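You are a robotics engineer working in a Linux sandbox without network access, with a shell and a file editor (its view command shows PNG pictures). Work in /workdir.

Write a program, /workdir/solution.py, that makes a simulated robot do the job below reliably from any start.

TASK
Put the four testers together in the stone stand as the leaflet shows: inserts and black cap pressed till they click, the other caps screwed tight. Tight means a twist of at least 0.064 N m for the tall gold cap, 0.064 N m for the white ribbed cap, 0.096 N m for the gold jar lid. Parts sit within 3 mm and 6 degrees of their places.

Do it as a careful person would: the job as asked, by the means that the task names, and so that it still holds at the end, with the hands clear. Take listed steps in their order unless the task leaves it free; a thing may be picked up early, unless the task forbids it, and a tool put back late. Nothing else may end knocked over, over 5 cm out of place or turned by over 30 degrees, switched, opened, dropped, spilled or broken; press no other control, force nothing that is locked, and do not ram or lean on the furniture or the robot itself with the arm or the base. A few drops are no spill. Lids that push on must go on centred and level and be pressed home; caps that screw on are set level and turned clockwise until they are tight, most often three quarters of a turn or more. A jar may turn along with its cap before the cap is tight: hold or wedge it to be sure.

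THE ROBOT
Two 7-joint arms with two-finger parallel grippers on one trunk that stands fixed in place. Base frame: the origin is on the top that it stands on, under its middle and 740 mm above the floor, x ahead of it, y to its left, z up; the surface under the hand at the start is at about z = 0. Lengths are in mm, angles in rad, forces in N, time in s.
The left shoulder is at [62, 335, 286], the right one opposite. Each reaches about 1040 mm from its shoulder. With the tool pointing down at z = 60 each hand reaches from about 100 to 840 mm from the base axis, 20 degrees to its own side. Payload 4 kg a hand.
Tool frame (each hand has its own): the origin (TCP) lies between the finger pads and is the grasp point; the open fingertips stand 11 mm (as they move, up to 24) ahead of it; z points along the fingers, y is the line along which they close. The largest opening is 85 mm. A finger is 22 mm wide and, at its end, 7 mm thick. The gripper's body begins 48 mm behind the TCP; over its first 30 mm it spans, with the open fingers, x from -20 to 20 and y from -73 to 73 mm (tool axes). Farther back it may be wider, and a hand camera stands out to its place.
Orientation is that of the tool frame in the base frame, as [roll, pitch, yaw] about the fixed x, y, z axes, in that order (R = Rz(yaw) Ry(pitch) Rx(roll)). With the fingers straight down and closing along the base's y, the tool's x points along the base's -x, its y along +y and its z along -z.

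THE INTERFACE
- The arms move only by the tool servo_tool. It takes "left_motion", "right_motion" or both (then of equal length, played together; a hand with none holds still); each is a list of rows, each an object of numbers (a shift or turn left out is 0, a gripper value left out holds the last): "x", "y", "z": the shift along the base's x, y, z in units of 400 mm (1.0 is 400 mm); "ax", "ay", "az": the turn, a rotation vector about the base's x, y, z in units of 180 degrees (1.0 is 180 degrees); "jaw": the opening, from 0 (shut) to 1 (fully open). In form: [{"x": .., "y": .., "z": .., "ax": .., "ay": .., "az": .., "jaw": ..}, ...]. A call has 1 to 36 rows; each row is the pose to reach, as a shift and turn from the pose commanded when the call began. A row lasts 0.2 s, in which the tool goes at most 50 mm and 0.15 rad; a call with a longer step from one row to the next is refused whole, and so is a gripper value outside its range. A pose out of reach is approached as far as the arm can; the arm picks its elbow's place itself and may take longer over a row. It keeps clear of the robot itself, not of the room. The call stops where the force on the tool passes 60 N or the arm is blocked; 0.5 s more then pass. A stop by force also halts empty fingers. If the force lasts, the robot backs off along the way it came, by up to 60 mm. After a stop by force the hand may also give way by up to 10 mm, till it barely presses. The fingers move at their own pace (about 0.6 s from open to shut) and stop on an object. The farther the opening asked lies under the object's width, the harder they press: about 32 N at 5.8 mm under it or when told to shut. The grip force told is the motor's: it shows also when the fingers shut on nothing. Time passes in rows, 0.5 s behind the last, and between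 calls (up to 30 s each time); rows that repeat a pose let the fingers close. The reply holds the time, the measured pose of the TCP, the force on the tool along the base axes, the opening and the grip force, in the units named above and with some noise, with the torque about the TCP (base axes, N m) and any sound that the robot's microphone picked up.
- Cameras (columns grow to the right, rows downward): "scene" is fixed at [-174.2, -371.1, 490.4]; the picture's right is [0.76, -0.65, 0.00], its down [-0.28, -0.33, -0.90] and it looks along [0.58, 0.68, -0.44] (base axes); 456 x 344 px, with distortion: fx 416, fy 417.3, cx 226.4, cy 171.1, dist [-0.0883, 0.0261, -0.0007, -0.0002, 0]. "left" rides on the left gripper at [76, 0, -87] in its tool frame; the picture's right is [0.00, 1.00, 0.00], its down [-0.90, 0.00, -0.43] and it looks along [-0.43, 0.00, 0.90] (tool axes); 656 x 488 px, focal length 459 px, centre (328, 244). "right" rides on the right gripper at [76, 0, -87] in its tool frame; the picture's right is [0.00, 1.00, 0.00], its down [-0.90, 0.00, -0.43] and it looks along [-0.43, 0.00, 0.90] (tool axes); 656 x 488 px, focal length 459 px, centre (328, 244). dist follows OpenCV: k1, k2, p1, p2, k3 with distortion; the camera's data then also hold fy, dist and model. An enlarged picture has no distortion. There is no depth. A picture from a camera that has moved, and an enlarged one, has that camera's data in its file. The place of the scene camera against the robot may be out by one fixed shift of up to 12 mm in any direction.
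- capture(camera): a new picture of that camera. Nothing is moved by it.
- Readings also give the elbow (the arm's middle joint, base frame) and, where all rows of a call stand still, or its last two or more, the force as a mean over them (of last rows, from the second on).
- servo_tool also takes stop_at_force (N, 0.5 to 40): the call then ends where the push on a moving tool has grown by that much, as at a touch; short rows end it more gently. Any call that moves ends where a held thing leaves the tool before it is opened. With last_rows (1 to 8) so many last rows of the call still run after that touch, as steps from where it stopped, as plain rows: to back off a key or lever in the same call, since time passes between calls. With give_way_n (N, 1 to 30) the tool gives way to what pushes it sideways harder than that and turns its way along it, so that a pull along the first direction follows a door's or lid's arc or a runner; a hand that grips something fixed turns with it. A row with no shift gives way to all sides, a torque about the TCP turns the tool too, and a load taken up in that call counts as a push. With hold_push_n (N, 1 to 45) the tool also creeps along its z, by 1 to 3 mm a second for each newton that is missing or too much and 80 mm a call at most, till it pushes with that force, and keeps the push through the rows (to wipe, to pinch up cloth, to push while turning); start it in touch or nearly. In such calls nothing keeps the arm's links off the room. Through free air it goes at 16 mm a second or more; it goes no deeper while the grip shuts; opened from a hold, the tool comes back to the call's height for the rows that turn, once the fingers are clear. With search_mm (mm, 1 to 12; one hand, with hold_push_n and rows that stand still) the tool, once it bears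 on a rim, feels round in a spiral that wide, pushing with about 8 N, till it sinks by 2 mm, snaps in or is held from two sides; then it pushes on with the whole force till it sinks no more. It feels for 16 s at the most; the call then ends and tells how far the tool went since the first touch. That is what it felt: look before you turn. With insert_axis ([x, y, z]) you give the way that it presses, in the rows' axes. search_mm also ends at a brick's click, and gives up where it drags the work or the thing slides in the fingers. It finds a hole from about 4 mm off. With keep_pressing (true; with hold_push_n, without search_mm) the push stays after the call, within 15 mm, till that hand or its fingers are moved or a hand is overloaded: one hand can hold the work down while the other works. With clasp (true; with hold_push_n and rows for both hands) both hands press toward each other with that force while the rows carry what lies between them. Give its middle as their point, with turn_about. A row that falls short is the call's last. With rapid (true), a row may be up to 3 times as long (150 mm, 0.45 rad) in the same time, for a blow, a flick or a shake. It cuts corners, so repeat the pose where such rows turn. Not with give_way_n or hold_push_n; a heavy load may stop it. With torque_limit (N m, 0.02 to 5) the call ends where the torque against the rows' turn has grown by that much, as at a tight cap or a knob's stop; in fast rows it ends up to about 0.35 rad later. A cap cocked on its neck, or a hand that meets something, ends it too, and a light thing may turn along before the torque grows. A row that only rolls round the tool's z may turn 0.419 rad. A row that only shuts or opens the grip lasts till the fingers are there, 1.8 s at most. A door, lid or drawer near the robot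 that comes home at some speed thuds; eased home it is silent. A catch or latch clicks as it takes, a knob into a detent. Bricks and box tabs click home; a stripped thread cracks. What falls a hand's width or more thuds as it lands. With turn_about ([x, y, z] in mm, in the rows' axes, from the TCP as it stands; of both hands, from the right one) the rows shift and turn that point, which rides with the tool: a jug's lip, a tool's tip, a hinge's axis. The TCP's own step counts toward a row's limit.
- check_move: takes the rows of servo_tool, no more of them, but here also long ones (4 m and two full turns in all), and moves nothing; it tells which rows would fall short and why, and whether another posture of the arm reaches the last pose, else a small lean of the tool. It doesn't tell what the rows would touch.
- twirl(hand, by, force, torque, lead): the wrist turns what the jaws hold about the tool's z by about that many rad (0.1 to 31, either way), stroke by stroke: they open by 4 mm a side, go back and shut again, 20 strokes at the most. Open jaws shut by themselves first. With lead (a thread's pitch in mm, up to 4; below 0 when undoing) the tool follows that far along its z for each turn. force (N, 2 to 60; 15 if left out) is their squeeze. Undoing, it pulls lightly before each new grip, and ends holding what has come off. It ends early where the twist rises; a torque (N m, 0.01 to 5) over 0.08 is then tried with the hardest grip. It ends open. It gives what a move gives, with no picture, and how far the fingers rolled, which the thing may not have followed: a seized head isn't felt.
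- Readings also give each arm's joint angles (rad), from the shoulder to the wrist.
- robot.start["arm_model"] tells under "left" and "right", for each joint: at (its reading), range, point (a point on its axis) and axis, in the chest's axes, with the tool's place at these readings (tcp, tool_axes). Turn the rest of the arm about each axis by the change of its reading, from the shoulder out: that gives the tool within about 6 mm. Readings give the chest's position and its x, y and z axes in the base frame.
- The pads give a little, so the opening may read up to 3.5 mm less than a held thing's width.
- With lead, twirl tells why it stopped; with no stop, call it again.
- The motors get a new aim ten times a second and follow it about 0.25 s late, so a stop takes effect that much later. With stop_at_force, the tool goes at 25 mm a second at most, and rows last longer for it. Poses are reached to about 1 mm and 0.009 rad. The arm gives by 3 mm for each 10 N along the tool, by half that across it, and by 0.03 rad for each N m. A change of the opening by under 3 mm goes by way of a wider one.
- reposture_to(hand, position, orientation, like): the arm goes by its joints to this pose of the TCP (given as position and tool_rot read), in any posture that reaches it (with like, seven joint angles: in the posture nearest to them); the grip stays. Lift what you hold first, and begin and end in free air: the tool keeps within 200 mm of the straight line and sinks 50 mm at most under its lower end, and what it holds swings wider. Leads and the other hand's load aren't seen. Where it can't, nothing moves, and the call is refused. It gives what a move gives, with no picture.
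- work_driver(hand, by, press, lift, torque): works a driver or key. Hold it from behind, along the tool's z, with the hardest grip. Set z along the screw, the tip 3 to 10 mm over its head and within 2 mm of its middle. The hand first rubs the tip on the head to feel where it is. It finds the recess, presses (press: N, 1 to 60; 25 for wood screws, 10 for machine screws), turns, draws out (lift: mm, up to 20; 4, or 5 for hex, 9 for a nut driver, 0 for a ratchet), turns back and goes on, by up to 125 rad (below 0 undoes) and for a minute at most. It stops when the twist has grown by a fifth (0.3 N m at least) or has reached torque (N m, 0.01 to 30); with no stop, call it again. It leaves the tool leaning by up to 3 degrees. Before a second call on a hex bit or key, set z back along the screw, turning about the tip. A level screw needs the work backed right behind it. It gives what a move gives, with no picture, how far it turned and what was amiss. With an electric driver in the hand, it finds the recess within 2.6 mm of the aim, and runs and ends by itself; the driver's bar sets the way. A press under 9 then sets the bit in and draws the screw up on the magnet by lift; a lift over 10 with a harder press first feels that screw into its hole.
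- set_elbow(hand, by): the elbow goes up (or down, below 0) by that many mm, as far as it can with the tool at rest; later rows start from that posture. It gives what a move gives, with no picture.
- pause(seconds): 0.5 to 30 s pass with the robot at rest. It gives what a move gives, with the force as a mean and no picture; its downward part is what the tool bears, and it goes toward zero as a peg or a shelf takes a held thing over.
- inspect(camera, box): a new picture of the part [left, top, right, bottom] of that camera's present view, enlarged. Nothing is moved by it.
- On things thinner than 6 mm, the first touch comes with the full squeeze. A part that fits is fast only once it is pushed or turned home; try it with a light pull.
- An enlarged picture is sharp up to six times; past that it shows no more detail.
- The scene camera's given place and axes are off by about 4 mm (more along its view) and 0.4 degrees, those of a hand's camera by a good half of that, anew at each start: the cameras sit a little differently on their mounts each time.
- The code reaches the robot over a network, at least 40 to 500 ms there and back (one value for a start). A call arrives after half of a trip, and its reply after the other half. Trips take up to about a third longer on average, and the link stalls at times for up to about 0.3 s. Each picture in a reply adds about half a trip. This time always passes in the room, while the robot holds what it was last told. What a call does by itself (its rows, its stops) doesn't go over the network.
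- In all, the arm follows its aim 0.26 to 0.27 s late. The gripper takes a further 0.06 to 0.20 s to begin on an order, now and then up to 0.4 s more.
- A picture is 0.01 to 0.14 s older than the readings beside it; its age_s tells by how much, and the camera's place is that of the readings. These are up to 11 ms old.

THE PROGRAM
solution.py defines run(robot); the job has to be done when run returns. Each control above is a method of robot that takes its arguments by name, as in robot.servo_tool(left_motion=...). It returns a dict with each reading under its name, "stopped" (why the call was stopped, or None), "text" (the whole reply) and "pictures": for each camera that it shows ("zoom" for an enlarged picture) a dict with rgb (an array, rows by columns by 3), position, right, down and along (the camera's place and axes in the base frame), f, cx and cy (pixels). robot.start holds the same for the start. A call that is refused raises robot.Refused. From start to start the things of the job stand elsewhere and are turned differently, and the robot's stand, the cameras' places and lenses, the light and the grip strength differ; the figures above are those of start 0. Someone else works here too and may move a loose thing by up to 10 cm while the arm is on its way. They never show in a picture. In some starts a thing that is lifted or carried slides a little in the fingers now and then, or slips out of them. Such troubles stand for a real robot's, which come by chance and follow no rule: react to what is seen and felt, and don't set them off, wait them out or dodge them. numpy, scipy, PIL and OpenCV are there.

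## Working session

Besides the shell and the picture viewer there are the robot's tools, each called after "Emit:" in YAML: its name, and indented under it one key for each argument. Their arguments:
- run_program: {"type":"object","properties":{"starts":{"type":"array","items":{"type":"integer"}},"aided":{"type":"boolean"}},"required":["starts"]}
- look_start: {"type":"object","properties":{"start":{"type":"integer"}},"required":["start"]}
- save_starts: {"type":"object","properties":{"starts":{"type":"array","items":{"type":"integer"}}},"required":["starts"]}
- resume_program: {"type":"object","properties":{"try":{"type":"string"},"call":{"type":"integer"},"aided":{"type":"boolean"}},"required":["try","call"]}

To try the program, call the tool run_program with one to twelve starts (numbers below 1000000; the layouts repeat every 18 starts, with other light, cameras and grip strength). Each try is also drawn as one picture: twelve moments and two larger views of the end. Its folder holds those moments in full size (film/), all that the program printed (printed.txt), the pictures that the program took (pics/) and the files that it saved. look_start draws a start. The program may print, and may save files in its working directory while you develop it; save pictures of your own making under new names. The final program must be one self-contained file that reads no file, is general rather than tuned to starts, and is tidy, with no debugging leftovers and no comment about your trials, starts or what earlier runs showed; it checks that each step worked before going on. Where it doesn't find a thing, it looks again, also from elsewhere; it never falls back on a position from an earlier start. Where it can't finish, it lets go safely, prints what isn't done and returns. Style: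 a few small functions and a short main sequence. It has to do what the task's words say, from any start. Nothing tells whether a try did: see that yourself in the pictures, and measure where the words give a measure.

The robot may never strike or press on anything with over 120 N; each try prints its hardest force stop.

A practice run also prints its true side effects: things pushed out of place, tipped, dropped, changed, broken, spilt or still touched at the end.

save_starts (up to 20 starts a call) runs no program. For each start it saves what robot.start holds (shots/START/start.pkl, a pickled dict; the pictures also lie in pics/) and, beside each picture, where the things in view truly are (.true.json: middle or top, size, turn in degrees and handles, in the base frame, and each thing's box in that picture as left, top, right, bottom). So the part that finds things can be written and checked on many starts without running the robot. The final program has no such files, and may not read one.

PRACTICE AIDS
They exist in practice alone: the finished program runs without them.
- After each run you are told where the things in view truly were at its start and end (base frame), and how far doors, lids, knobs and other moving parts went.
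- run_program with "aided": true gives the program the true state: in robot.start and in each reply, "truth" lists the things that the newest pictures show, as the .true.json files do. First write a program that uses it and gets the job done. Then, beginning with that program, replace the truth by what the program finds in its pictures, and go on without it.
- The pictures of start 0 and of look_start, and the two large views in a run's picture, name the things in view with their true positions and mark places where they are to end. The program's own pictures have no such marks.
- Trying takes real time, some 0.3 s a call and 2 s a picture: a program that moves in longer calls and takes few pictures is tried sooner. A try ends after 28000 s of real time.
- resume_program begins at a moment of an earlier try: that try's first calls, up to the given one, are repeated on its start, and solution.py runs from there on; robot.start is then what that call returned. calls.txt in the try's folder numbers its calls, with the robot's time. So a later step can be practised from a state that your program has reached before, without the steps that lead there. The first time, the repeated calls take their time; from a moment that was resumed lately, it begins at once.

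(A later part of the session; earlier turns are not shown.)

```bash
cd /workdir; cat src/f_work.py; cat dev/build.py dev/hook.py dev/exp3.py
```

```text
# ---------------------------------------------------------------- handling

def close_in(room, part, tool):
    """Look at a part from close by and bring the open fingers round it; tell how far it stood from its known place."""
    arm = room.arm
    room.travel(tool @ BACK)
    arm.grip(part.width + PLAY)
    correction = look_at(room, part)
    arm.move(correction @ tool @ between(pose(), BACK, 0.5), 20)
    if arm.move(correction @ tool, 5, stop_at_force=5):
        raise Trouble("the fingers met something")
    return correction


def holding(arm, part):
    return abs(arm.opening - part.width) < 2.8


def squeeze(arm, part):
    arm.grip(0)
    if not holding(arm, part):
        raise Trouble("the fingers didn't get hold of it")


def let_go(arm, part):
    arm.grip(part.width + PLAY)
    arm.move(arm.aim @ BACK, 25)


def look_in_hand(arm, part, held):
    return arm.look(middle(part, arm.tool @ held), (part.height + part.width) / 2 + 8)


def insert(arm, step, held, place):
    """Lower a part onto its tester, and feel for the way in if it stops short."""
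    arm.move(raised(place, step.meets - step.rests + 5) @ inverse(held), 4)
    if not arm.lower(step.meets - step.home + 16, 6, 3):
        raise Trouble("it met nothing")
    if (arm.tool @ held)[2, 3] > step.rests + 2:
        arm.follow([arm.aim] * 3, hold_push_n=9, search_mm=4, insert_axis=[0, 0, -1])
    if not step.home - 5 < (arm.tool @ held)[2, 3] < step.rests + 2.5:
        raise Trouble("it didn't go in")


def put_back(room, part, held, origin):
    """Set a part down on the table again, turned as it was when it was picked up."""
    arm, floor = room.arm, min(distance(part, origin, origin[:3, 3] * (1, 1, 0) + patch(40, 2)))
    centre = middle(part, origin) * (1, 1, 0)
    places = np.array([origin] * int(floor < 1) + [
        pose(spot, yaw) @ pose(-centre - (0, 0, floor)) @ origin
        for spot in room.free_spots(part) for yaw in np.arange(8) * pi / 4])
    place = places[room.cost(places @ inverse(held), part.width + PLAY, (part,)).argmin() * (floor >= 1)]
    arm.move(raised(arm.aim, 60), 10)
    room.travel(raised(place, 15) @ inverse(held))
    arm.lower(30, 4, 3)
    room.places[part] = place
    let_go(arm, part)


def carry(room, step, move):
    """Pick a part up and set it down, on its tester or at a spot on the table."""
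    arm, part = room.arm, step.part
    place = move.put @ inverse(move.pick) @ room.places[part]
    place[:3, 3], final = move.place[:3, 3], on_tester(room, step, move.place)
    close_in(room, part, move.pick)
    squeeze(arm, part)
    origin = room.places[part]
    held = inverse(arm.tool) @ origin
    held[1, 3] -= apply(held, (0, 0, part.hold))[1]
    before = look_in_hand(arm, part, held)
    try:
        arm.move(raised(arm.aim, 60), 10)
        room.travel(raised(place, 25 + final * (step.meets - step.rests)) @ inverse(held))
        if slid(before, look_in_hand(arm, part, held), part, held):
            raise Trouble("it slid in the fingers")
        if final:
            insert(arm, step, held, place)
        else:
            arm.lower(35, 3, 3)
    except Trouble:
        room.places[part] = arm.tool @ held
        if holding(arm, part):
            put_back(room, part, held, origin)
        raise
    room.places[part] = place
    let_go(arm, part)
    look_at(room, part)


def seat(room, step):
    return room.places[STAND] @ pose((0, POCKETS[step.tester], step.rests))


def on_tester(room, step, where):
    return norm(middle(step.part, where) - middle(step.part, seat(room, step))) < 4.5 and where[2, 2] > 0.99


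def upper_holds(room, step):
    return room.holds(step.part, room.places[step.part], 24 + step.tester.height - 5)


def press(room, step):
    """Push an insert or cap down till it clicks."""
    arm = room.arm
    tools, cost = upper_holds(room, step)
    close_in(room, step.part, tools.reshape(-1, 4, 4)[cost.argmin()])
    squeeze(arm, step.part)
    arm.lower(20, 22, 1)
    let_go(arm, step.part)


def screw(room, step):
    """Turn a cap clockwise, stroke by stroke, till it's tight."""
    arm, cap = room.arm, step.part
    tools, cost = upper_holds(room, step)
    worth = [(np.sum(1 / np.cumsum(np.roll(cost[lean], -turn)[:11]).clip(1) ** 0.01) - 0.2 * cost[lean].min(), lean, turn)
             for lean in range(len(LEANS)) for turn in range(24)]
    _, lean, turn = max(worth)
    length = np.isfinite(np.cumsum(np.roll(cost[lean], -turn)[:11])).sum() - 1
    if length < 2:
        raise Trouble("there is no room to turn it")
    start = close_in(room, cap, tools[lean, turn]) @ tools[lean, turn]
    axis, total, stops = room.places[cap][:3, 3], 0.0, 0
    angles = np.linspace(0, length * pi / 12, 2 * length + 2)[1:]
    while stops < 2:
        if total > 16:
            raise Trouble("it doesn't get tight")
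        squeeze(arm, cap)
        stopped = arm.follow([raised(turned(start, -angle, axis), -0.4 * angle) for angle in angles], torque_limit=step.twist)
        angle = -difference(start, arm.tool)[1][2]
        total, stops = total + angle, (stops + 1 if angle < 0.4 else 1) * stopped
        start = raised(start, -0.4 * angle * (total < 9))
        arm.grip(cap.width + PLAY)
        arm.follow([turned(start, -back, axis) for back in np.linspace(angle, 0, int(abs(angle) / 0.13) + 2)[1:]])
    arm.move(arm.aim @ BACK, 25)


def do_step(room, step):
    for _ in range(4):
        if step.part not in room.places:
            find(room, step.part)
        if on_tester(room, step, room.places[step.part]):
            break
        move = room.plan(step.part, seat(room, step))
        with room.other_arm() if move.arm is room.idle else nullcontext():
            carry(room, step, move)
    if step.twist:
        screw(room, step)
    elif step.part is not step.tester and room.arm.clicks == step_clicks[0]:
        press(room, step)


import sys,glob
src=''.join(open(f).read() for f in sorted(glob.glob('/workdir/src/[a-z]_*.py')))
out=src
for a in sys.argv[1:]:
    if a.startswith('layout='):
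        g={}; exec(src,g); exec(open('/workdir/dev/layouts.py').read(),g)
        P=g['layout'](int(a[7:])); names={id(v):k for k,v in g.items() if isinstance(v,g['Shape'])}
        out+='\nLAYOUT={'+','.join(f'{names[id(k)]}:np.array({v.round(5).tolist()})' for k,v in P.items())+'}\n'
    else: out+='\n'+open(f'/workdir/dev/{a}.py').read()
open('/workdir/solution.py','w').write(out.rstrip()+'\n')
compile(out,'s','exec')
# ======== development hook
import pickle, time as _time
np.set_printoptions(precision=2, suppress=True, linewidth=200)
LOG = open('log.txt', 'w')
def note(*a):
    print(*a, file=LOG); LOG.flush()
class Spy:
    def __init__(s, robot):
        s.r, s.start, s.Refused, s.n, s.shots, s.last = robot, robot.start, robot.Refused, 0, {}, robot.start
        s.side = 'left'
    def __getattr__(s, name):
        def call(**k):
            s.n += 1
            try: r = getattr(s.r, name)(**k)
            except s.r.Refused as e:
                note(f'  #{s.n} {name} REFUSED {e}'); raise
            if 'left_position' in r:
                s.last = r; d = k.get('hand', 'right' if 'right_motion' in k else 'left')
                extra = {a: b for a, b in k.items() if not a.endswith('motion') and a not in ('position', 'orientation', 'like', 'hand')}
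                known = ('t', 'text', 'stopped', 'pictures', 'truth', 'chest position', 'chest axes')
                more = {a: b for a, b in r.items() if a not in known and not a.startswith(('left_', 'right_'))}
                note(f"  #{s.n} {d[0]} {name[:6]} {len(k.get(d+'_motion', []))} t={r['t']} p={r[d+'_position']} F={r[d+'_wrist_force']} Tz={r[d+'_wrist_torque'][2]} yaw={r[d+'_tool_rot'][2]} w={r[d+'_grip_width']} g={r[d+'_finger_force']}", extra or '', (r['stopped'] or '').replace('the force on the tool changed by as much as was asked', 'FORCE').split('; the commanded')[0][:150], {a: b for a, b in more.items() if 'allow' not in a and not a.startswith('stopped')} or '')
            else:
                s.shots[s.n] = (list(r['pictures'].values())[0], {a: b for a, b in s.last.items() if a not in ('pictures', 'text', 'truth')}, r.get('truth'))
            return r
        return call
def show(T):
    return f'{T[:3,3].round(2)} z={T[:3,2].round(3)} yaw={np.degrees(np.arctan2(T[1,0],T[0,0])):.1f}'
def draw(view, shape, where, name):
    im = (np.exp(view.colour) - 15).clip(0, 255).astype(np.uint8)[..., ::-1].copy()
    im = (255 * (im / 255.) ** .7).astype(np.uint8)
    for u in view.project(apply(where, outline(shape, where, view.eye, view.things)[0])):
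        cv2.circle(im, tuple((u.clip(-999, 1999) * 16).round().astype(int)), 18, (255, 0, 255), -1, cv2.LINE_AA, 4)
    cv2.imwrite(name.replace(' ', '') + '.jpg', im)
NAMES={'square cream jar':JAR,'square oil bottle':OIL,'square spray bottle':SPRAY,'square roll-on bottle':ROLL_ON,'inner lid':INNER_LID,'red dripper':DRIPPER,'roller ball':BALL,'spray pump':PUMP,'gold jar lid':JAR_LID,'white ribbed cap':WHITE_CAP,'black spray cap':BLACK_CAP,'tall gold cap':GOLD_CAP}
def truth(robot, since=0):
    return {t['name']: t for n, s in robot.shots.items() if n >= since for t in s[2] or ()}
def true_pose(t):
    sh = NAMES[t['name']]; x, y, z = t['centre']; yaw = np.radians(t['yaw'])
    if t['tilt'] > 60:
        return resting(sh, 90, yaw - pi / 2, (x, y, 0))
    return pose((x, y, t['foot_top_z'][0]), yaw)
def tell(robot, part):
    t = {NAMES.get(k): v for k, v in truth(robot, robot.n).items()}.get(part)
    return t and (t['centre'], t['yaw'], t['tilt'], t['foot_top_z'])
step_clicks=[0]
def find(room, part):
    robot = room.arm.robot; n = robot.n; survey(room); TAGS.update({k: ('resurvey', room.arm.lens, part.name) for k in robot.shots if k > n})
    t = {NAMES.get(k): v for k, v in truth(robot, n).items()}.get(part); note('REFOUND', t)
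    if t is None: raise Trouble('not found')
    if t['tilt'] > 10 and part is not PUMP: raise Trouble('lying')
    room.places[part] = true_pose(t)
_look_at = look_at
TAGS = {}
def look_at(room, part):
    known = room.places[part]; robot = room.arm.robot
    try: return _look_at(room, part)
    finally:
        w = room.places.get(part); TAGS[robot.n] = ('look', part.name, known, room.arm.lens, room.arm.side, {k.name: v for k, v in room.places.items()})
        note('LOOK', part.name, middle(part, known), None if w is None else middle(part, w) - middle(part, known), tell(robot, part))
_lih = look_in_hand
def look_in_hand(arm, part, held):
    v = _lih(arm, part, held); TAGS[arm.robot.n] = ('hand', part.name, held, arm.lens, arm.side)
    v.truth = tell(arm.robot, part); return v
def slid(before, after, part, held):
    t = after.truth; d = t and (t[0] - middle(part, after.tool @ held)) @ after.tool[:3, :3]
    tilt = t and t[2] - np.degrees(np.arccos((after.tool @ held)[2, 2].clip(-1, 1)))
    note('HAND', part.name, f'like={likeness(before, after, part, before.tool @ held):.2f}', d, tilt, t)
    return bool(t) and (norm(d) > 2.2 or abs(tilt) > 3.5)
def probe(room, step, n):
    arm, cap = room.arm, step.part
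    tools, cost = upper_holds(room, step)
    tool = tools.reshape(-1, 4, 4)[cost.argmin()]
    close_in(room, cap, tool); squeeze(arm, cap); axis = room.places[cap][:3, 3]; start = arm.aim
    for a in np.cumsum([0] + [0.02] * 8 + [0.06] * n):
        try: arm.follow([turned(start, -a, axis)] * 5)
        except Trouble as e: note('PROBE', e); break
        note('PROBE', cap.name, round(a, 2), round(-difference(start, arm.tool)[1][2], 3), arm.torque, tell(arm.robot, cap))
    let_go(arm, cap); look_at(room, cap)
def main(robot):
    room = Room(robot); arm = room.arm; P = room.places
    overhead(room, (300, 330), 620); TAGS[robot.n] = ('high',)
    t = truth(robot)['red dripper']; P[STAND] = pose((t['centre'][0] - 125, t['centre'][1] + 13, 0)); P[RACK] = P[STAND] @ pose((125, 35, 0))
    P[Shape('leaf',((0,2,210),(330,2,210)))]=P[STAND]@pose((261,0,0),0,.64)
    P[Shape('cup',((0,24,26),(100,24,26)))]=P[STAND]@pose((-10,-310,0))
    P[Shape('far',((0,300,300),(180,300,300)))]=P[STAND]@pose((0,-650,0))
    P[Shape('near',((0,300,100),(50,300,100)))]=P[STAND]@pose((0,430,0))
    n = robot.n; survey(room); TAGS.update({k: ('survey',) for k in robot.shots if k > n})
    P.update({NAMES[k]: true_pose(t) for k, t in truth(robot, n).items() if k in NAMES})
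    n = robot.n; note('CAL', calibrate(room), show(P[STAND])); TAGS.update({k: ('cal', arm.lens, P[STAND]) for k in robot.shots if k > n})
    failed = set()
    for step in STEPS:
        if step.tester in failed: continue
        step_clicks[0] = arm.clicks
        for attempt in range(3):
            note('STEP', step.part.name, robot.last['t'])
            try:
                do_step(room, step); note('DONE', step.part.name, arm.clicks - step_clicks[0]); break
            except Trouble as e:
                note('TROUBLE', step.part.name, e); print('TROUBLE', step.part.name, e)
                for a in (arm, room.idle):
                    if a.aim[2, 3] < 200:
                        try: a.grip(step.part.width + PLAY); a.move(raised(a.aim, 80))
                        except Trouble as e: note('again', e)
                P.pop(step.part, None)
                if str(e) in ('lying', 'not found'): failed.add(step.tester); break
        else: failed.add(step.tester)
    if int(abs(robot.start['left_wrist_force'][0]) * 10) % 3 == 0:
        for step in STEPS:
            if step.twist and step.tester not in failed:
                try: probe(room, step, 10)
                except Trouble as e: note('PROBE', e)
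    arm.park()
def run(robot):
    spy = Spy(robot)
    try: main(spy)
    finally: pickle.dump((spy.shots, TAGS), open('shots.pkl', 'wb'))
```

```bash
cd /workdir; cat dev/lib.py dev/t_loc.py dev/t_bare.py dev/t_hand.py dev/layouts.py dev/t_plan.py; ls runs/012_start22 runs/012_start22/* | head -60
```

```text
import sys,glob,pickle,time,os
exec(''.join(open(f).read() for f in sorted(glob.glob('/workdir/src/[a-z]_*.py'))))
os.chdir('/workdir/tmp'); exec(open('/workdir/dev/hook.py').read()); os.chdir('/workdir')
BY={s.part.name:s.part for s in STEPS}
def tool_of(r,side):
    T=pose(r[side+'_position']); T[:3,:3]=Rotation.from_euler('xyz',r[side+'_tool_rot']).as_matrix(); return T
def mkview(shot,lens,side='left'):
    T=tool_of(shot[1],side); v=View(shot[0],T,lens)
    for s in (-1,1): v.leave_out(apply(T,finger(shot[1][side+'_grip_width'],s)))
    return v
def load(d):
    sh,tags=pickle.load(open(d+'/shots.pkl','rb'))
    lens=[t for t in tags.values() if t[0]=='cal'][0][1]
    tr={t['name']:t for k,g in tags.items() if g[0]=='survey' for t in sh[k][2]}
    t=tr['red dripper']; stand=pose((t['centre'][0]-125,t['centre'][1]+13,0))
    return sh,tags,lens,tr,stand
def rgb(c): return (255*((np.exp(c)-15).clip(0,255)/255.)**.8).astype(np.uint8)[...,::-1]
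RUNS=sorted(glob.glob('runs/01[12]_start*'))
exec(open('/workdir/dev/lib.py').read())
def seeing(views,shape,where):
    return [v for v in views if sample(v.free,v.project(middle(shape,where))[None])[0]>.5]
def tint(views,shape,where,table):
    out=[]
    for v in views:
        pts=outline(shape,where,v.eye,{})[0]; c=np.array([0,0,shape.height/2])
        px=v.project(apply(where,c+(pts-c)*.7)); out.append(np.median(sample(v.colour,px),0))
    c=np.median(out,0)-table
    return np.array([c.mean(),c[0]-c[2],c[1]-(c[0]+c[2])/2])
for d in RUNS[:int(sys.argv[1])]:
    sh,tags,lens,tr,stand=load(d); print('==',d)
    t0=time.time()
    v=mkview(sh[[k for k,t in tags.items() if t[0]=='high'][0]],LENS)
    L=Layers([v],4)
    for w in L.likely(STAND,[pose(yaw=a) for a in np.radians(np.arange(0,360,3))],3):
        w2=refine([v],STAND,w,reaches=(4,3,2,1.5)); print('stand',show(w),show(w2),f'{match(v,STAND,w2):.2f}',(w2-stand)[:2,3])
    print(time.time()-t0); t0=time.time()
    views=[mkview(sh[k],lens) for k,t in tags.items() if t[0]=='survey']
    table=np.median([sample(v.colour,v.project(patch(200,10)+stand[:3,3]))[sample(v.free,v.project(patch(200,10)+stand[:3,3]))>.99].__array__().T.tolist().__class__ and np.median(v.colour[100:300,200:450].reshape(-1,3),0) for v in views],0)
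    L=Layers(views,2)
    for name,part in [('rack',RACK)]+list(NAMES.items()):
        if part is RACK: g=[pose(yaw=a) for a in np.radians(np.arange(0,180,4))]
        elif part is PUMP: g=[lying(part,yaw=a) for a in np.radians(np.arange(0,360,10))]
        elif part.square: g=[pose(yaw=a) for a in np.radians(np.arange(0,90,10))]
        else: g=[pose((0,0,43*(part in (BALL,DRIPPER))))]
        T=tr.get(name); c=stand[:3,3]+(125,35,25) if part is RACK else T and np.array(T['centre'])
        res=[]
        for w in L.likely(part,g,5):
            vs=seeing(views,part,w)
            if not vs: continue
            w=refine(vs,part,w,reaches=(3,2,1.5,1)); ms=[match(v,part,w) for v in vs]
            res.append((np.mean(ms),len(vs),(middle(part,w)-c)[:2] if c is not None else middle(part,w)[:2],tint(vs,part,w,table)))
        print(f'{part.name:17s}',' | '.join(f'{m:.2f} n{n} {e.round(1) if norm(e)<9 else "X"} {t if i==0 or norm(e)<9 else ""}' for i,(m,n,e,t) in enumerate(res)))
    print(time.time()-t0)
exec(open('/workdir/dev/lib.py').read())
ims=[]
TINT=np.array([[1/3,1,-.5],[1/3,0,1],[1/3,-1,-.5]])
for d in RUNS:
    sh,tags,lens,tr,stand=load(d)
    views=[mkview(sh[k],lens) for k,t in tags.items() if t[0]=='survey']
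    hv=mkview(sh[[k for k,t in tags.items() if t[0]=='high'][0]],LENS)
    px=hv.project(patch(150,10)+stand[:3,3]); wood=np.median(sample(hv.colour,px)[sample(hv.free,px)>.99],0)
    G=grid(np.arange(-450,450,5.),np.arange(-550,500,5.))+stand[:3,3]
    bare=0; 
    for v in views:
        for shp,w in ROBOT: v.leave_out(apply(w,np.vstack([e[0] for e in ring_edges(shp)])))
        p=v.project(G); t=(sample(cv2.blur(v.colour,(5,5)),p)-wood)@TINT
        ok=(sample(v.free,p)>.99)&(norm(t/(.7,.14,.05),axis=2)<1)
        bare=bare+cv2.morphologyEx(ok.astype(np.uint8),cv2.MORPH_OPEN,np.ones((3,3),np.uint8))
    px=views[4].project(patch(100,10)+stand[:3,3]+(-100,0,0)); print(d,wood@TINT,(np.median(sample(views[4].colour,px),0)-wood)@TINT)
    im=cv2.resize(np.where(bare>0,120+15*bare,0).astype(np.uint8),None,fx=2.2,fy=2.2,interpolation=0); ims.append(im)
ims.append(0*ims[0])
cv2.imwrite('tmp/m.png',np.vstack([np.hstack(ims[i:i+5]) for i in (0,5)]))
import sys,glob,pickle,time
exec(''.join(open(f).read() for f in sorted(glob.glob('/workdir/src/[a-z]_*.py'))))
import os; os.chdir('/workdir/tmp'); exec(open('/workdir/dev/hook.py').read()); os.chdir('/workdir')
BY={s.part.name:s.part for s in STEPS}
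def tool_of(r,side):
    T=pose(r[side+'_position']); T[:3,:3]=Rotation.from_euler('xyz',r[side+'_tool_rot']).as_matrix(); return T
def mkview(shot,lens,side):
    T=tool_of(shot[1],side); v=View(shot[0],T,lens)
    for s in (-1,1): v.leave_out(apply(T,finger(shot[1][side+'_grip_width'],s)))
    return v
def est(view,part,where):
    tool=view.tool; c=middle(part,where); pivot=tool.copy(); pivot[:3,3]=c
    ray=(c-view.eye)/norm(c-view.eye); across=np.cross(ray,tool[:3,1])
    shifts=grid(np.arange(-8,8.1,.4),np.arange(-7.5,8,1.5)).reshape(-1,3)@np.array([across,ray,ray])
    g=[pivot@pose(pitch=a)@inverse(pivot)@where for a in np.radians(np.arange(-20,21,2.5))]
    w=sweep([view],part,g,shifts,0.4)
    return refine([view],part,w,(5,.3,5,.3,5,.3),tool,(.6,.4,.3,.2,.2))
if __name__=='__main__':
  out=[]
  for d in sys.argv[1:]:
    sh,tags=pickle.load(open(d+'/shots.pkl','rb'))
    for k,t in tags.items():
        if t[0]!='hand': continue
        part=BY[t[1]]; v=mkview(sh[k],t[3],t[4]); w0=v.tool@t[2]
        t0=time.time(); w=est(v,part,w0); dt=time.time()-t0
        tr={NAMES.get(x['name']):x for x in sh[k][2]}.get(part)
        R=v.tool[:3,:3]
        print(d[-2:],k,f'{part.name:17s}','mid',(middle(part,w)-middle(part,w0))@R,'foot',(w-w0)[:3,3],'rot',np.degrees(difference(w0,w)[1]@R),f'm0 {match(v,part,w0):.2f} m {match(v,part,w):.2f}','true',tr and (tr['centre']-middle(part,w0))@R)
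        draw(v,part,w,f'tmp/h_{d[-2:]}_{k}')
import json,pickle
NAMES={'square cream jar':JAR,'square oil bottle':OIL,'square spray bottle':SPRAY,'square roll-on bottle':ROLL_ON,'inner lid':INNER_LID,'red dripper':DRIPPER,'roller ball':BALL,'spray pump':PUMP,'gold jar lid':JAR_LID,'white ribbed cap':WHITE_CAP,'black spray cap':BLACK_CAP,'tall gold cap':GOLD_CAP}
def true_pose(t):
    sh=NAMES[t['name']]; x,y,z=t['centre']; yaw=np.radians(t['yaw'])
    if t['tilt']>60: return pose((x,y,sh.width/2 if sh is PUMP else z),yaw-pi/2,pi/2)@pose((0,0,-sh.height/2))
    return pose((x,y,t['foot_top_z'][0]),yaw)
def layout(s):
    th={}
    for k in (s%18,s%18+18):
      for c in ('scene','left','right'):
        try: L=json.load(open(f'/workdir/shots/{k}/pics/000_{c}.true.json'))['things']
        except OSError: continue
        for t in L: th[t['name']]=t
    P={NAMES[n]:true_pose(t) for n,t in th.items() if n in NAMES}
    st={**{k:(276,130) for k in(1,5,6,10,12,15,16)},**{k:(276,180) for k in(4,7,14)},**{k:(276,230) for k in(0,8,9,11,13,17)},2:(276,530),3:(226,480)}[s%18]
    P[STAND]=pose((*st,0)); P[RACK]=pose((st[0]+125,st[1]+35,0))
    P.setdefault(DRIPPER,P[RACK]@pose((0,-48,43))); P.setdefault(BALL,P[RACK]@pose((0,48,43)))
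    return P
import glob,time
exec(''.join(open(f).read() for f in sorted(glob.glob('src/[a-d]_*.py'))))
exec(open('dev/layouts.py').read())
class R: start=pickle.load(open('shots/0/start.pkl','rb'))
for s in range(18):
    room=Room(R); room.places=P=layout(s); out=[]
    P[Shape('leaf',((0,2,210),(330,2,210)))]=P[STAND]@pose((271,0,0),0,.64)
    P[Shape('cup',((0,24,26),(100,24,26)))]=P[STAND]@pose((-10,-310,0))
    P[Shape('far',((0,300,100),(180,300,100)))]=P[STAND]@pose((0,-450,0))
    P[Shape('near',((0,300,100),(50,300,100)))]=P[STAND]@pose((0,430,0))
    t=time.time()
    for st in STEPS:
        p=st.part; goal=P[STAND]@pose((0,POCKETS[st.tester],st.rests))
        if p not in P: out.append('--'); P[p]=goal; continue
        o=''
        for k in range(3):
            try: m=room.plan(p,goal); a,g,e=m.pick,m.place,m.put; o+='R'*(m.arm is room.idle)
            except Trouble: o+='XXX'; break
            o+=f'{np.degrees(np.arccos(-a[2,2])):.0f}'+(f'/{np.degrees(np.arccos(-e[2,2])):.0f}' if p is PUMP else '')
            P[p]=g
            if g is goal: break
            o+='>'
        P[p]=goal; out.append(o)
    print(f'{s:2}',' '.join(out),' t',round(time.time()-t,1))
runs/012_start22/calls.txt
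runs/012_start22/film.png
runs/012_start22/log.txt
runs/012_start22/printed.txt
runs/012_start22/shots.pkl
runs/012_start22/solution.py

runs/012_start22:
calls.txt
film
film.png
log.txt
pics
printed.txt
shots.pkl
solution.py

runs/012_start22/film:
00_0s.png
01_35s.png
02_79s.png
03_123s.png
04_176s.png
05_221s.png
06_329s.png
07_410s.png
08_569s.png
09_786s.png
10_875s.png
11_984s.png

runs/012_start22/pics:
000_left.json
000_left.png
000_right.json
000_right.png
000_scene.json
000_scene.png
007_left.json
007_left.png
010_left.json
010_left.png
013_left.json
013_left.png
017_left.json
017_left.png
019_left.json
019_left.png
023_left.json
023_left.png
025_left.json
025_left.png
028_left.json
028_left.png
030_left.json
030_left.png
032_left.json
032_left.png
036_zoom.json
036_zoom.png
```

View /workdir/start0/pics/000_scene.png

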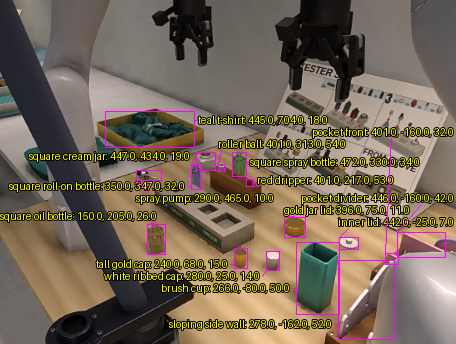

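```bash
cd /workdir; export OMP_NUM_THREADS=1; cat dev/mont.py; python - <<'E'
import cv2,glob,numpy as np
fs=sorted(glob.glob('runs/012_start22/pics/0*_left.png'))[1:11]
ims=[cv2.resize(cv2.imread(f),None,fx=.6,fy=.6,interpolation=cv2.INTER_AREA) for f in fs]
ims+= [0*ims[0]]*2
cv2.imwrite('tmp/m.png',np.vstack([np.hstack(ims[i:i+4]) for i in (0,4,8)]))
E
grep -v '^  #' runs/012_start22/log.txt | head -90
```

```text
import sys,glob,re
from PIL import Image, ImageDraw
def mont(files,out,cols=3,size=(656,488)):
    rows=(len(files)+cols-1)//cols
    W=Image.new('RGB',(size[0]*cols,size[1]*rows))
    for i,f in enumerate(files):
        im=Image.open(f).convert('RGB').resize(size,Image.LANCZOS)
        ImageDraw.Draw(im).text((4,4),f.split('/')[-1],fill=(255,255,0))
        W.paste(im,(size[0]*(i%cols),size[1]*(i//cols)))
    W.save(out)
if __name__=='__main__':
    cols=int(sys.argv[2]); w=int(sys.argv[3])
    files=[f for a in sys.argv[4:] for f in sorted(glob.glob(a),key=lambda f:[int(x) for x in re.findall(r'\d+',f)])]
    mont(files,sys.argv[1],cols,(w,int(w*488/656)))
CAL (array([-0.3 ,  1.84,  0.76,  0.19, -0.09, -0.03, -0.01, -0.02, -0.02]), np.float64(0.09559322198023036), 14) [275.87 180.22   0.  ] z=[0. 0. 1.] yaw=-0.3
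STEP cream jar 80.4
LOOK cream jar [371.  335.   18.5] [-0.01 -0.19  0.  ] ([371.0, 335.0, 19.0], 70.0, 0, [0.0, 37.0])
HAND cream jar like=0.50 [-0.15 -0.33 -0.2 ] -0.18249523954278468 ([274.0, 100.0, 84.0], -90.0, 0, [66.0, 103.0])
LOOK cream jar [275.46 100.22  42.5 ] [-0.    0.24  0.  ] ([276.0, 101.0, 43.0], -90.0, 0, [24.0, 61.0])
DONE cream jar 0
STEP oil bottle 114.5
LOOK oil bottle [227.  417.   25.5] [ 0.21 -0.46 -0.  ] ([227.0, 417.0, 26.0], -158.0, 0, [0.0, 51.0])
HAND oil bottle like=0.54 [ 0.62 -0.24  0.24] -0.0002150543794448932 ([276.0, 156.0, 90.0], 90.0, 0, [65.0, 116.0])
LOOK oil bottle [275.75 156.22  49.5 ] [-0.38  1.    0.  ] ([276.0, 156.0, 50.0], 90.0, 0, [24.0, 75.0])
DONE oil bottle 0
STEP spray bottle 147.9
LOOK spray bottle [155.  267.   33.5] [ 0.21  0.5  -0.  ] ([155.0, 267.0, 34.0], 21.0, 0, [0.0, 67.0])
HAND spray bottle like=-0.01 [ 7.49  0.78 12.69] 0.7589624627286827 ([276.0, 214.0, 84.0], 0.0, 1, [50.0, 118.0])
TROUBLE spray bottle it slid in the fingers
STEP spray bottle 182.0
REFOUND {'name': 'square spray bottle', 'centre': [156.0, 266.0, 34.0], 'size': [26.0, 26.0, 67.0], 'yaw': 19.0, 'tilt': 0, 'foot_top_z': [0.0, 67.0]}
LOOK spray bottle [156.  266.   33.5] [-0.69  0.42  0.  ] ([156.0, 266.0, 34.0], 19.0, 0, [0.0, 67.0])
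HAND spray bottle like=0.46 [ 0.15  0.24 -0.95] -0.19582774498221484 ([276.0, 212.0, 100.0], 0.0, 0, [66.0, 133.0])
LOOK spray bottle [276.03 212.22  57.5 ] [-0.04 -0.38 -0.  ] ([276.0, 212.0, 58.0], 0.0, 0, [24.0, 91.0])
DONE spray bottle 0
STEP roll-on bottle 238.8
LOOK roll-on bottle [317.  369.   31.5] [-0.06 -0.2  -0.  ] ([317.0, 369.0, 32.0], 91.0, 0, [0.0, 63.0])
HAND roll-on bottle like=0.54 [-0.2  -0.01 -0.36] -0.11041496079885947 ([276.0, 268.0, 97.0], 0.0, 0, [65.0, 128.0])
LOOK roll-on bottle [276.32 268.22  55.5 ] [-0.48  0.95  0.  ] ([276.0, 268.0, 56.0], 1.0, 0, [24.0, 87.0])
DONE roll-on bottle 0
STEP inner lid 273.0
LOOK inner lid [490.    68.     6.75] [-0.8   0.82 -0.  ] ([490.0, 68.0, 7.0], 78.0, 0, [0.0, 14.0])
HAND inner lid like=0.47 [-1.05  0.39 -0.05] -0.12814835959263432 ([275.0, 100.0, 92.0], 15.0, 0, [85.0, 99.0])
LOOK inner lid [275.46 100.22  65.05] [ 0.69 -0.59 -0.  ] ([276.0, 100.0, 64.0], 14.0, 0, [57.0, 71.0])
DONE inner lid 1
STEP red dripper 300.7
LOOK red dripper [401.  167.   53.2] [-0.03  0.11  0.  ] ([401.0, 167.0, 53.0], -90.0, 0, [43.0, 63.0])
HAND red dripper like=-0.10 [-0.85 -0.5   2.7 ] 2.8622862073016906 ([276.0, 157.0, 107.0], 92.0, 3, [97.0, 118.0])
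TROUBLE red dripper the arm didn't get to its place (stopped (left hand): the held thing left the tool; the commanded pose is now the measured one)
STEP red dripper 343.1
REFOUND {'name': 'red dripper', 'centre': [321.0, -114.0, 7.0], 'size': [15.0, 15.0, 20.0], 'yaw': -105.0, 'tilt': 100, 'foot_top_z': [-5.0, 19.0]}
TROUBLE red dripper lying
STEP spray pump 373.3
LOOK spray pump [162. 166.  10.] [-0.01 -0.1  -0.  ] ([162.0, 166.0, 10.0], 89.0, 90, [0.0, 20.0])
HAND spray pump like=0.47 [ 0.13 -0.11  0.21] 0.07548634507121221 ([410.0, 400.0, 34.0], -180.0, 90, [21.0, 46.0])
LOOK spray pump [410. 400.  10.] [ 0.58  0.28 -0.  ] ([410.0, 400.0, 9.0], -180.0, 90, [-2.0, 21.0])
LOOK spray pump [410.58 400.28  10.  ] [ 0.17  0.16 -0.  ] ([410.0, 400.0, 9.0], -180.0, 90, [-2.0, 21.0])
HAND spray pump like=0.39 [0.35 0.38 0.05] -0.1322821307262657 ([276.0, 211.0, 151.0], -15.0, 0, [116.0, 187.0])
LOOK spray pump [276.03 212.22  74.15] [ 0.56  6.07 -0.  ] ([276.0, 212.0, 74.0], -15.0, 0, [39.0, 110.0])
LOOK spray pump [276.59 218.29  74.15] [-0.46 -6.61  0.  ] ([276.0, 212.0, 74.0], -15.0, 0, [39.0, 110.0])
HAND spray pump like=0.38 [ 1.3  -0.44 -0.21] -0.12699989978564175 ([276.0, 211.0, 152.0], -166.0, 0, [117.0, 188.0])
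LOOK spray pump [276.03 212.22  74.15] [-0.09 -0.22 -0.  ] ([276.0, 212.0, 74.0], -166.0, 0, [39.0, 110.0])
LOOK spray pump [275.95 212.    74.15] [-0.12 -0.26 -0.  ] ([276.0, 212.0, 74.0], -166.0, 0, [39.0, 110.0])
DONE spray pump 1
STEP roller ball 498.4
LOOK roller ball [401.   263.    53.75] [-0.04  0.39  0.  ] ([401.0, 263.0, 54.0], -90.0, 0, [43.0, 64.0])
HAND roller ball like=0.34 [-0.71 -0.02 -1.36] 2.8854399651898537 ([276.0, 268.0, 125.0], -136.0, 3, [113.0, 136.0])
LOOK roller ball [276.32 268.22  91.75] [-0.56 -0.68 -0.  ] ([276.0, 268.0, 91.0], -137.0, 0, [80.0, 101.0])
DONE roller ball 1
STEP gold jar lid 527.7
LOOK gold jar lid [244.  -28.   10.5] [ 0.31  0.17 -0.  ] ([244.0, -28.0, 11.0], -60.0, 0, [0.0, 21.0])
HAND gold jar lid like=0.47 [-0.12  0.19 -0.1 ] -0.2466154814075643 ([276.0, 100.0, 98.0], 150.0, 0, [88.0, 109.0])
LOOK gold jar lid [275.46 100.22  66.2 ] [ 0.14  0.01 -0.  ] ([275.0, 100.0, 66.0], 150.0, 0, [56.0, 77.0])
LOOK gold jar lid [275.6  100.23  66.2 ] [ 0.12  0.49 -0.  ] ([275.0, 100.0, 66.0], 150.0, 0, [56.0, 77.0])
DONE gold jar lid 0
STEP black cap 628.7
LOOK black cap [433.   83.   15.5] [ 0.1  -0.03 -0.  ] ([433.0, 83.0, 16.0], -34.0, 0, [0.0, 31.0])
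HAND black cap like=0.31 [-1.41  0.5   0.6 ] -0.18960434731092185 ([276.0, 214.0, 150.0], -45.0, 0, [135.0, 166.0])
LOOK black cap [276.03 212.22  97.3 ] [-0.23 -0.56 -0.  ] ([276.0, 212.0, 96.0], -45.0, 0, [81.0, 112.0])
DONE black cap 1
STEP tall gold cap 656.2
LOOK tall gold cap [362.   44.   14.5] [ 0.68 -0.45  0.  ] ([362.0, 44.0, 15.0], 175.0, 0, [0.0, 29.0])
HAND tall gold cap like=0.02 [-0.38  0.6  -2.27] -0.12790239286535712 ([276.0, 268.0, 140.0], 120.0, 0, [126.0, 155.0])
TROUBLE tall gold cap it slid in the fingers
STEP tall gold cap 696.6
REFOUND {'name': 'tall gold cap', 'centre': [363.0, 43.0, 15.0], 'size': [21.0, 21.0, 29.0], 'yaw': 175.0, 'tilt': 0, 'foot_top_z': [0.0, 29.0]}
LOOK tall gold cap [363.   43.   14.5] [0.34 0.17 0.  ] ([363.0, 43.0, 15.0], 175.0, 0, [0.0, 29.0])
HAND tall gold cap like=0.19 [ 0.1  -0.28 -2.53] -0.16131575659376307 ([276.0, 267.0, 140.0], 120.0, 0, [125.0, 155.0])
TROUBLE tall gold cap it slid in the fingers
STEP tall gold cap 762.5
REFOUND {'name': 'tall gold cap', 'centre': [364.0, 43.0, 15.0], 'size': [21.0, 21.0, 29.0], 'yaw': 175.0, 'tilt': 0, 'foot_top_z': [0.0, 29.0]}
LOOK tall gold cap [364.   43.   14.5] [ 0.16 -0.24  0.  ] ([364.0, 43.0, 15.0], 175.0, 0, [0.0, 29.0])
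HAND tall gold cap like=0.58 [-0.4   0.73  0.26] -0.056674775363226605 ([275.0, 268.0, 137.0], 120.0, 0, [123.0, 152.0])
LOOK tall gold cap [276.32 268.22  94.6 ] [-0.    0.15  0.  ] ([276.0, 268.0, 95.0], 120.0, 0, [80.0, 109.0])
LOOK tall gold cap [276.32 268.37  94.6 ] [0.04 0.5  0.  ] ([276.0, 268.0, 95.0], 120.0, 0, [80.0, 109.0])
DONE tall gold cap 0
LOOK gold jar lid [275.72 100.72  66.2 ] [ 0.91 -1.77 -0.  ] ([276.0, 100.0, 63.0], 62.0, 0, [53.0, 74.0])
PROBE gold jar lid 0.0 0.001 [0.   0.04 0.  ] None
PROBE gold jar lid 0.02 0.017 [ 0.04 -0.02  0.02] None
PROBE gold jar lid 0.04 0.04 [-0.01  0.02  0.05] None
PROBE gold jar lid 0.06 0.052 [0.02 0.01 0.2 ] None
PROBE gold jar lid 0.08 0.069 [-0.02  0.03  0.35] None
PROBE gold jar lid 0.1 0.075 [0.   0.01 0.8 ] None
PROBE gold jar lid 0.12 0.095 [ 0.03 -0.02  0.77] None
```

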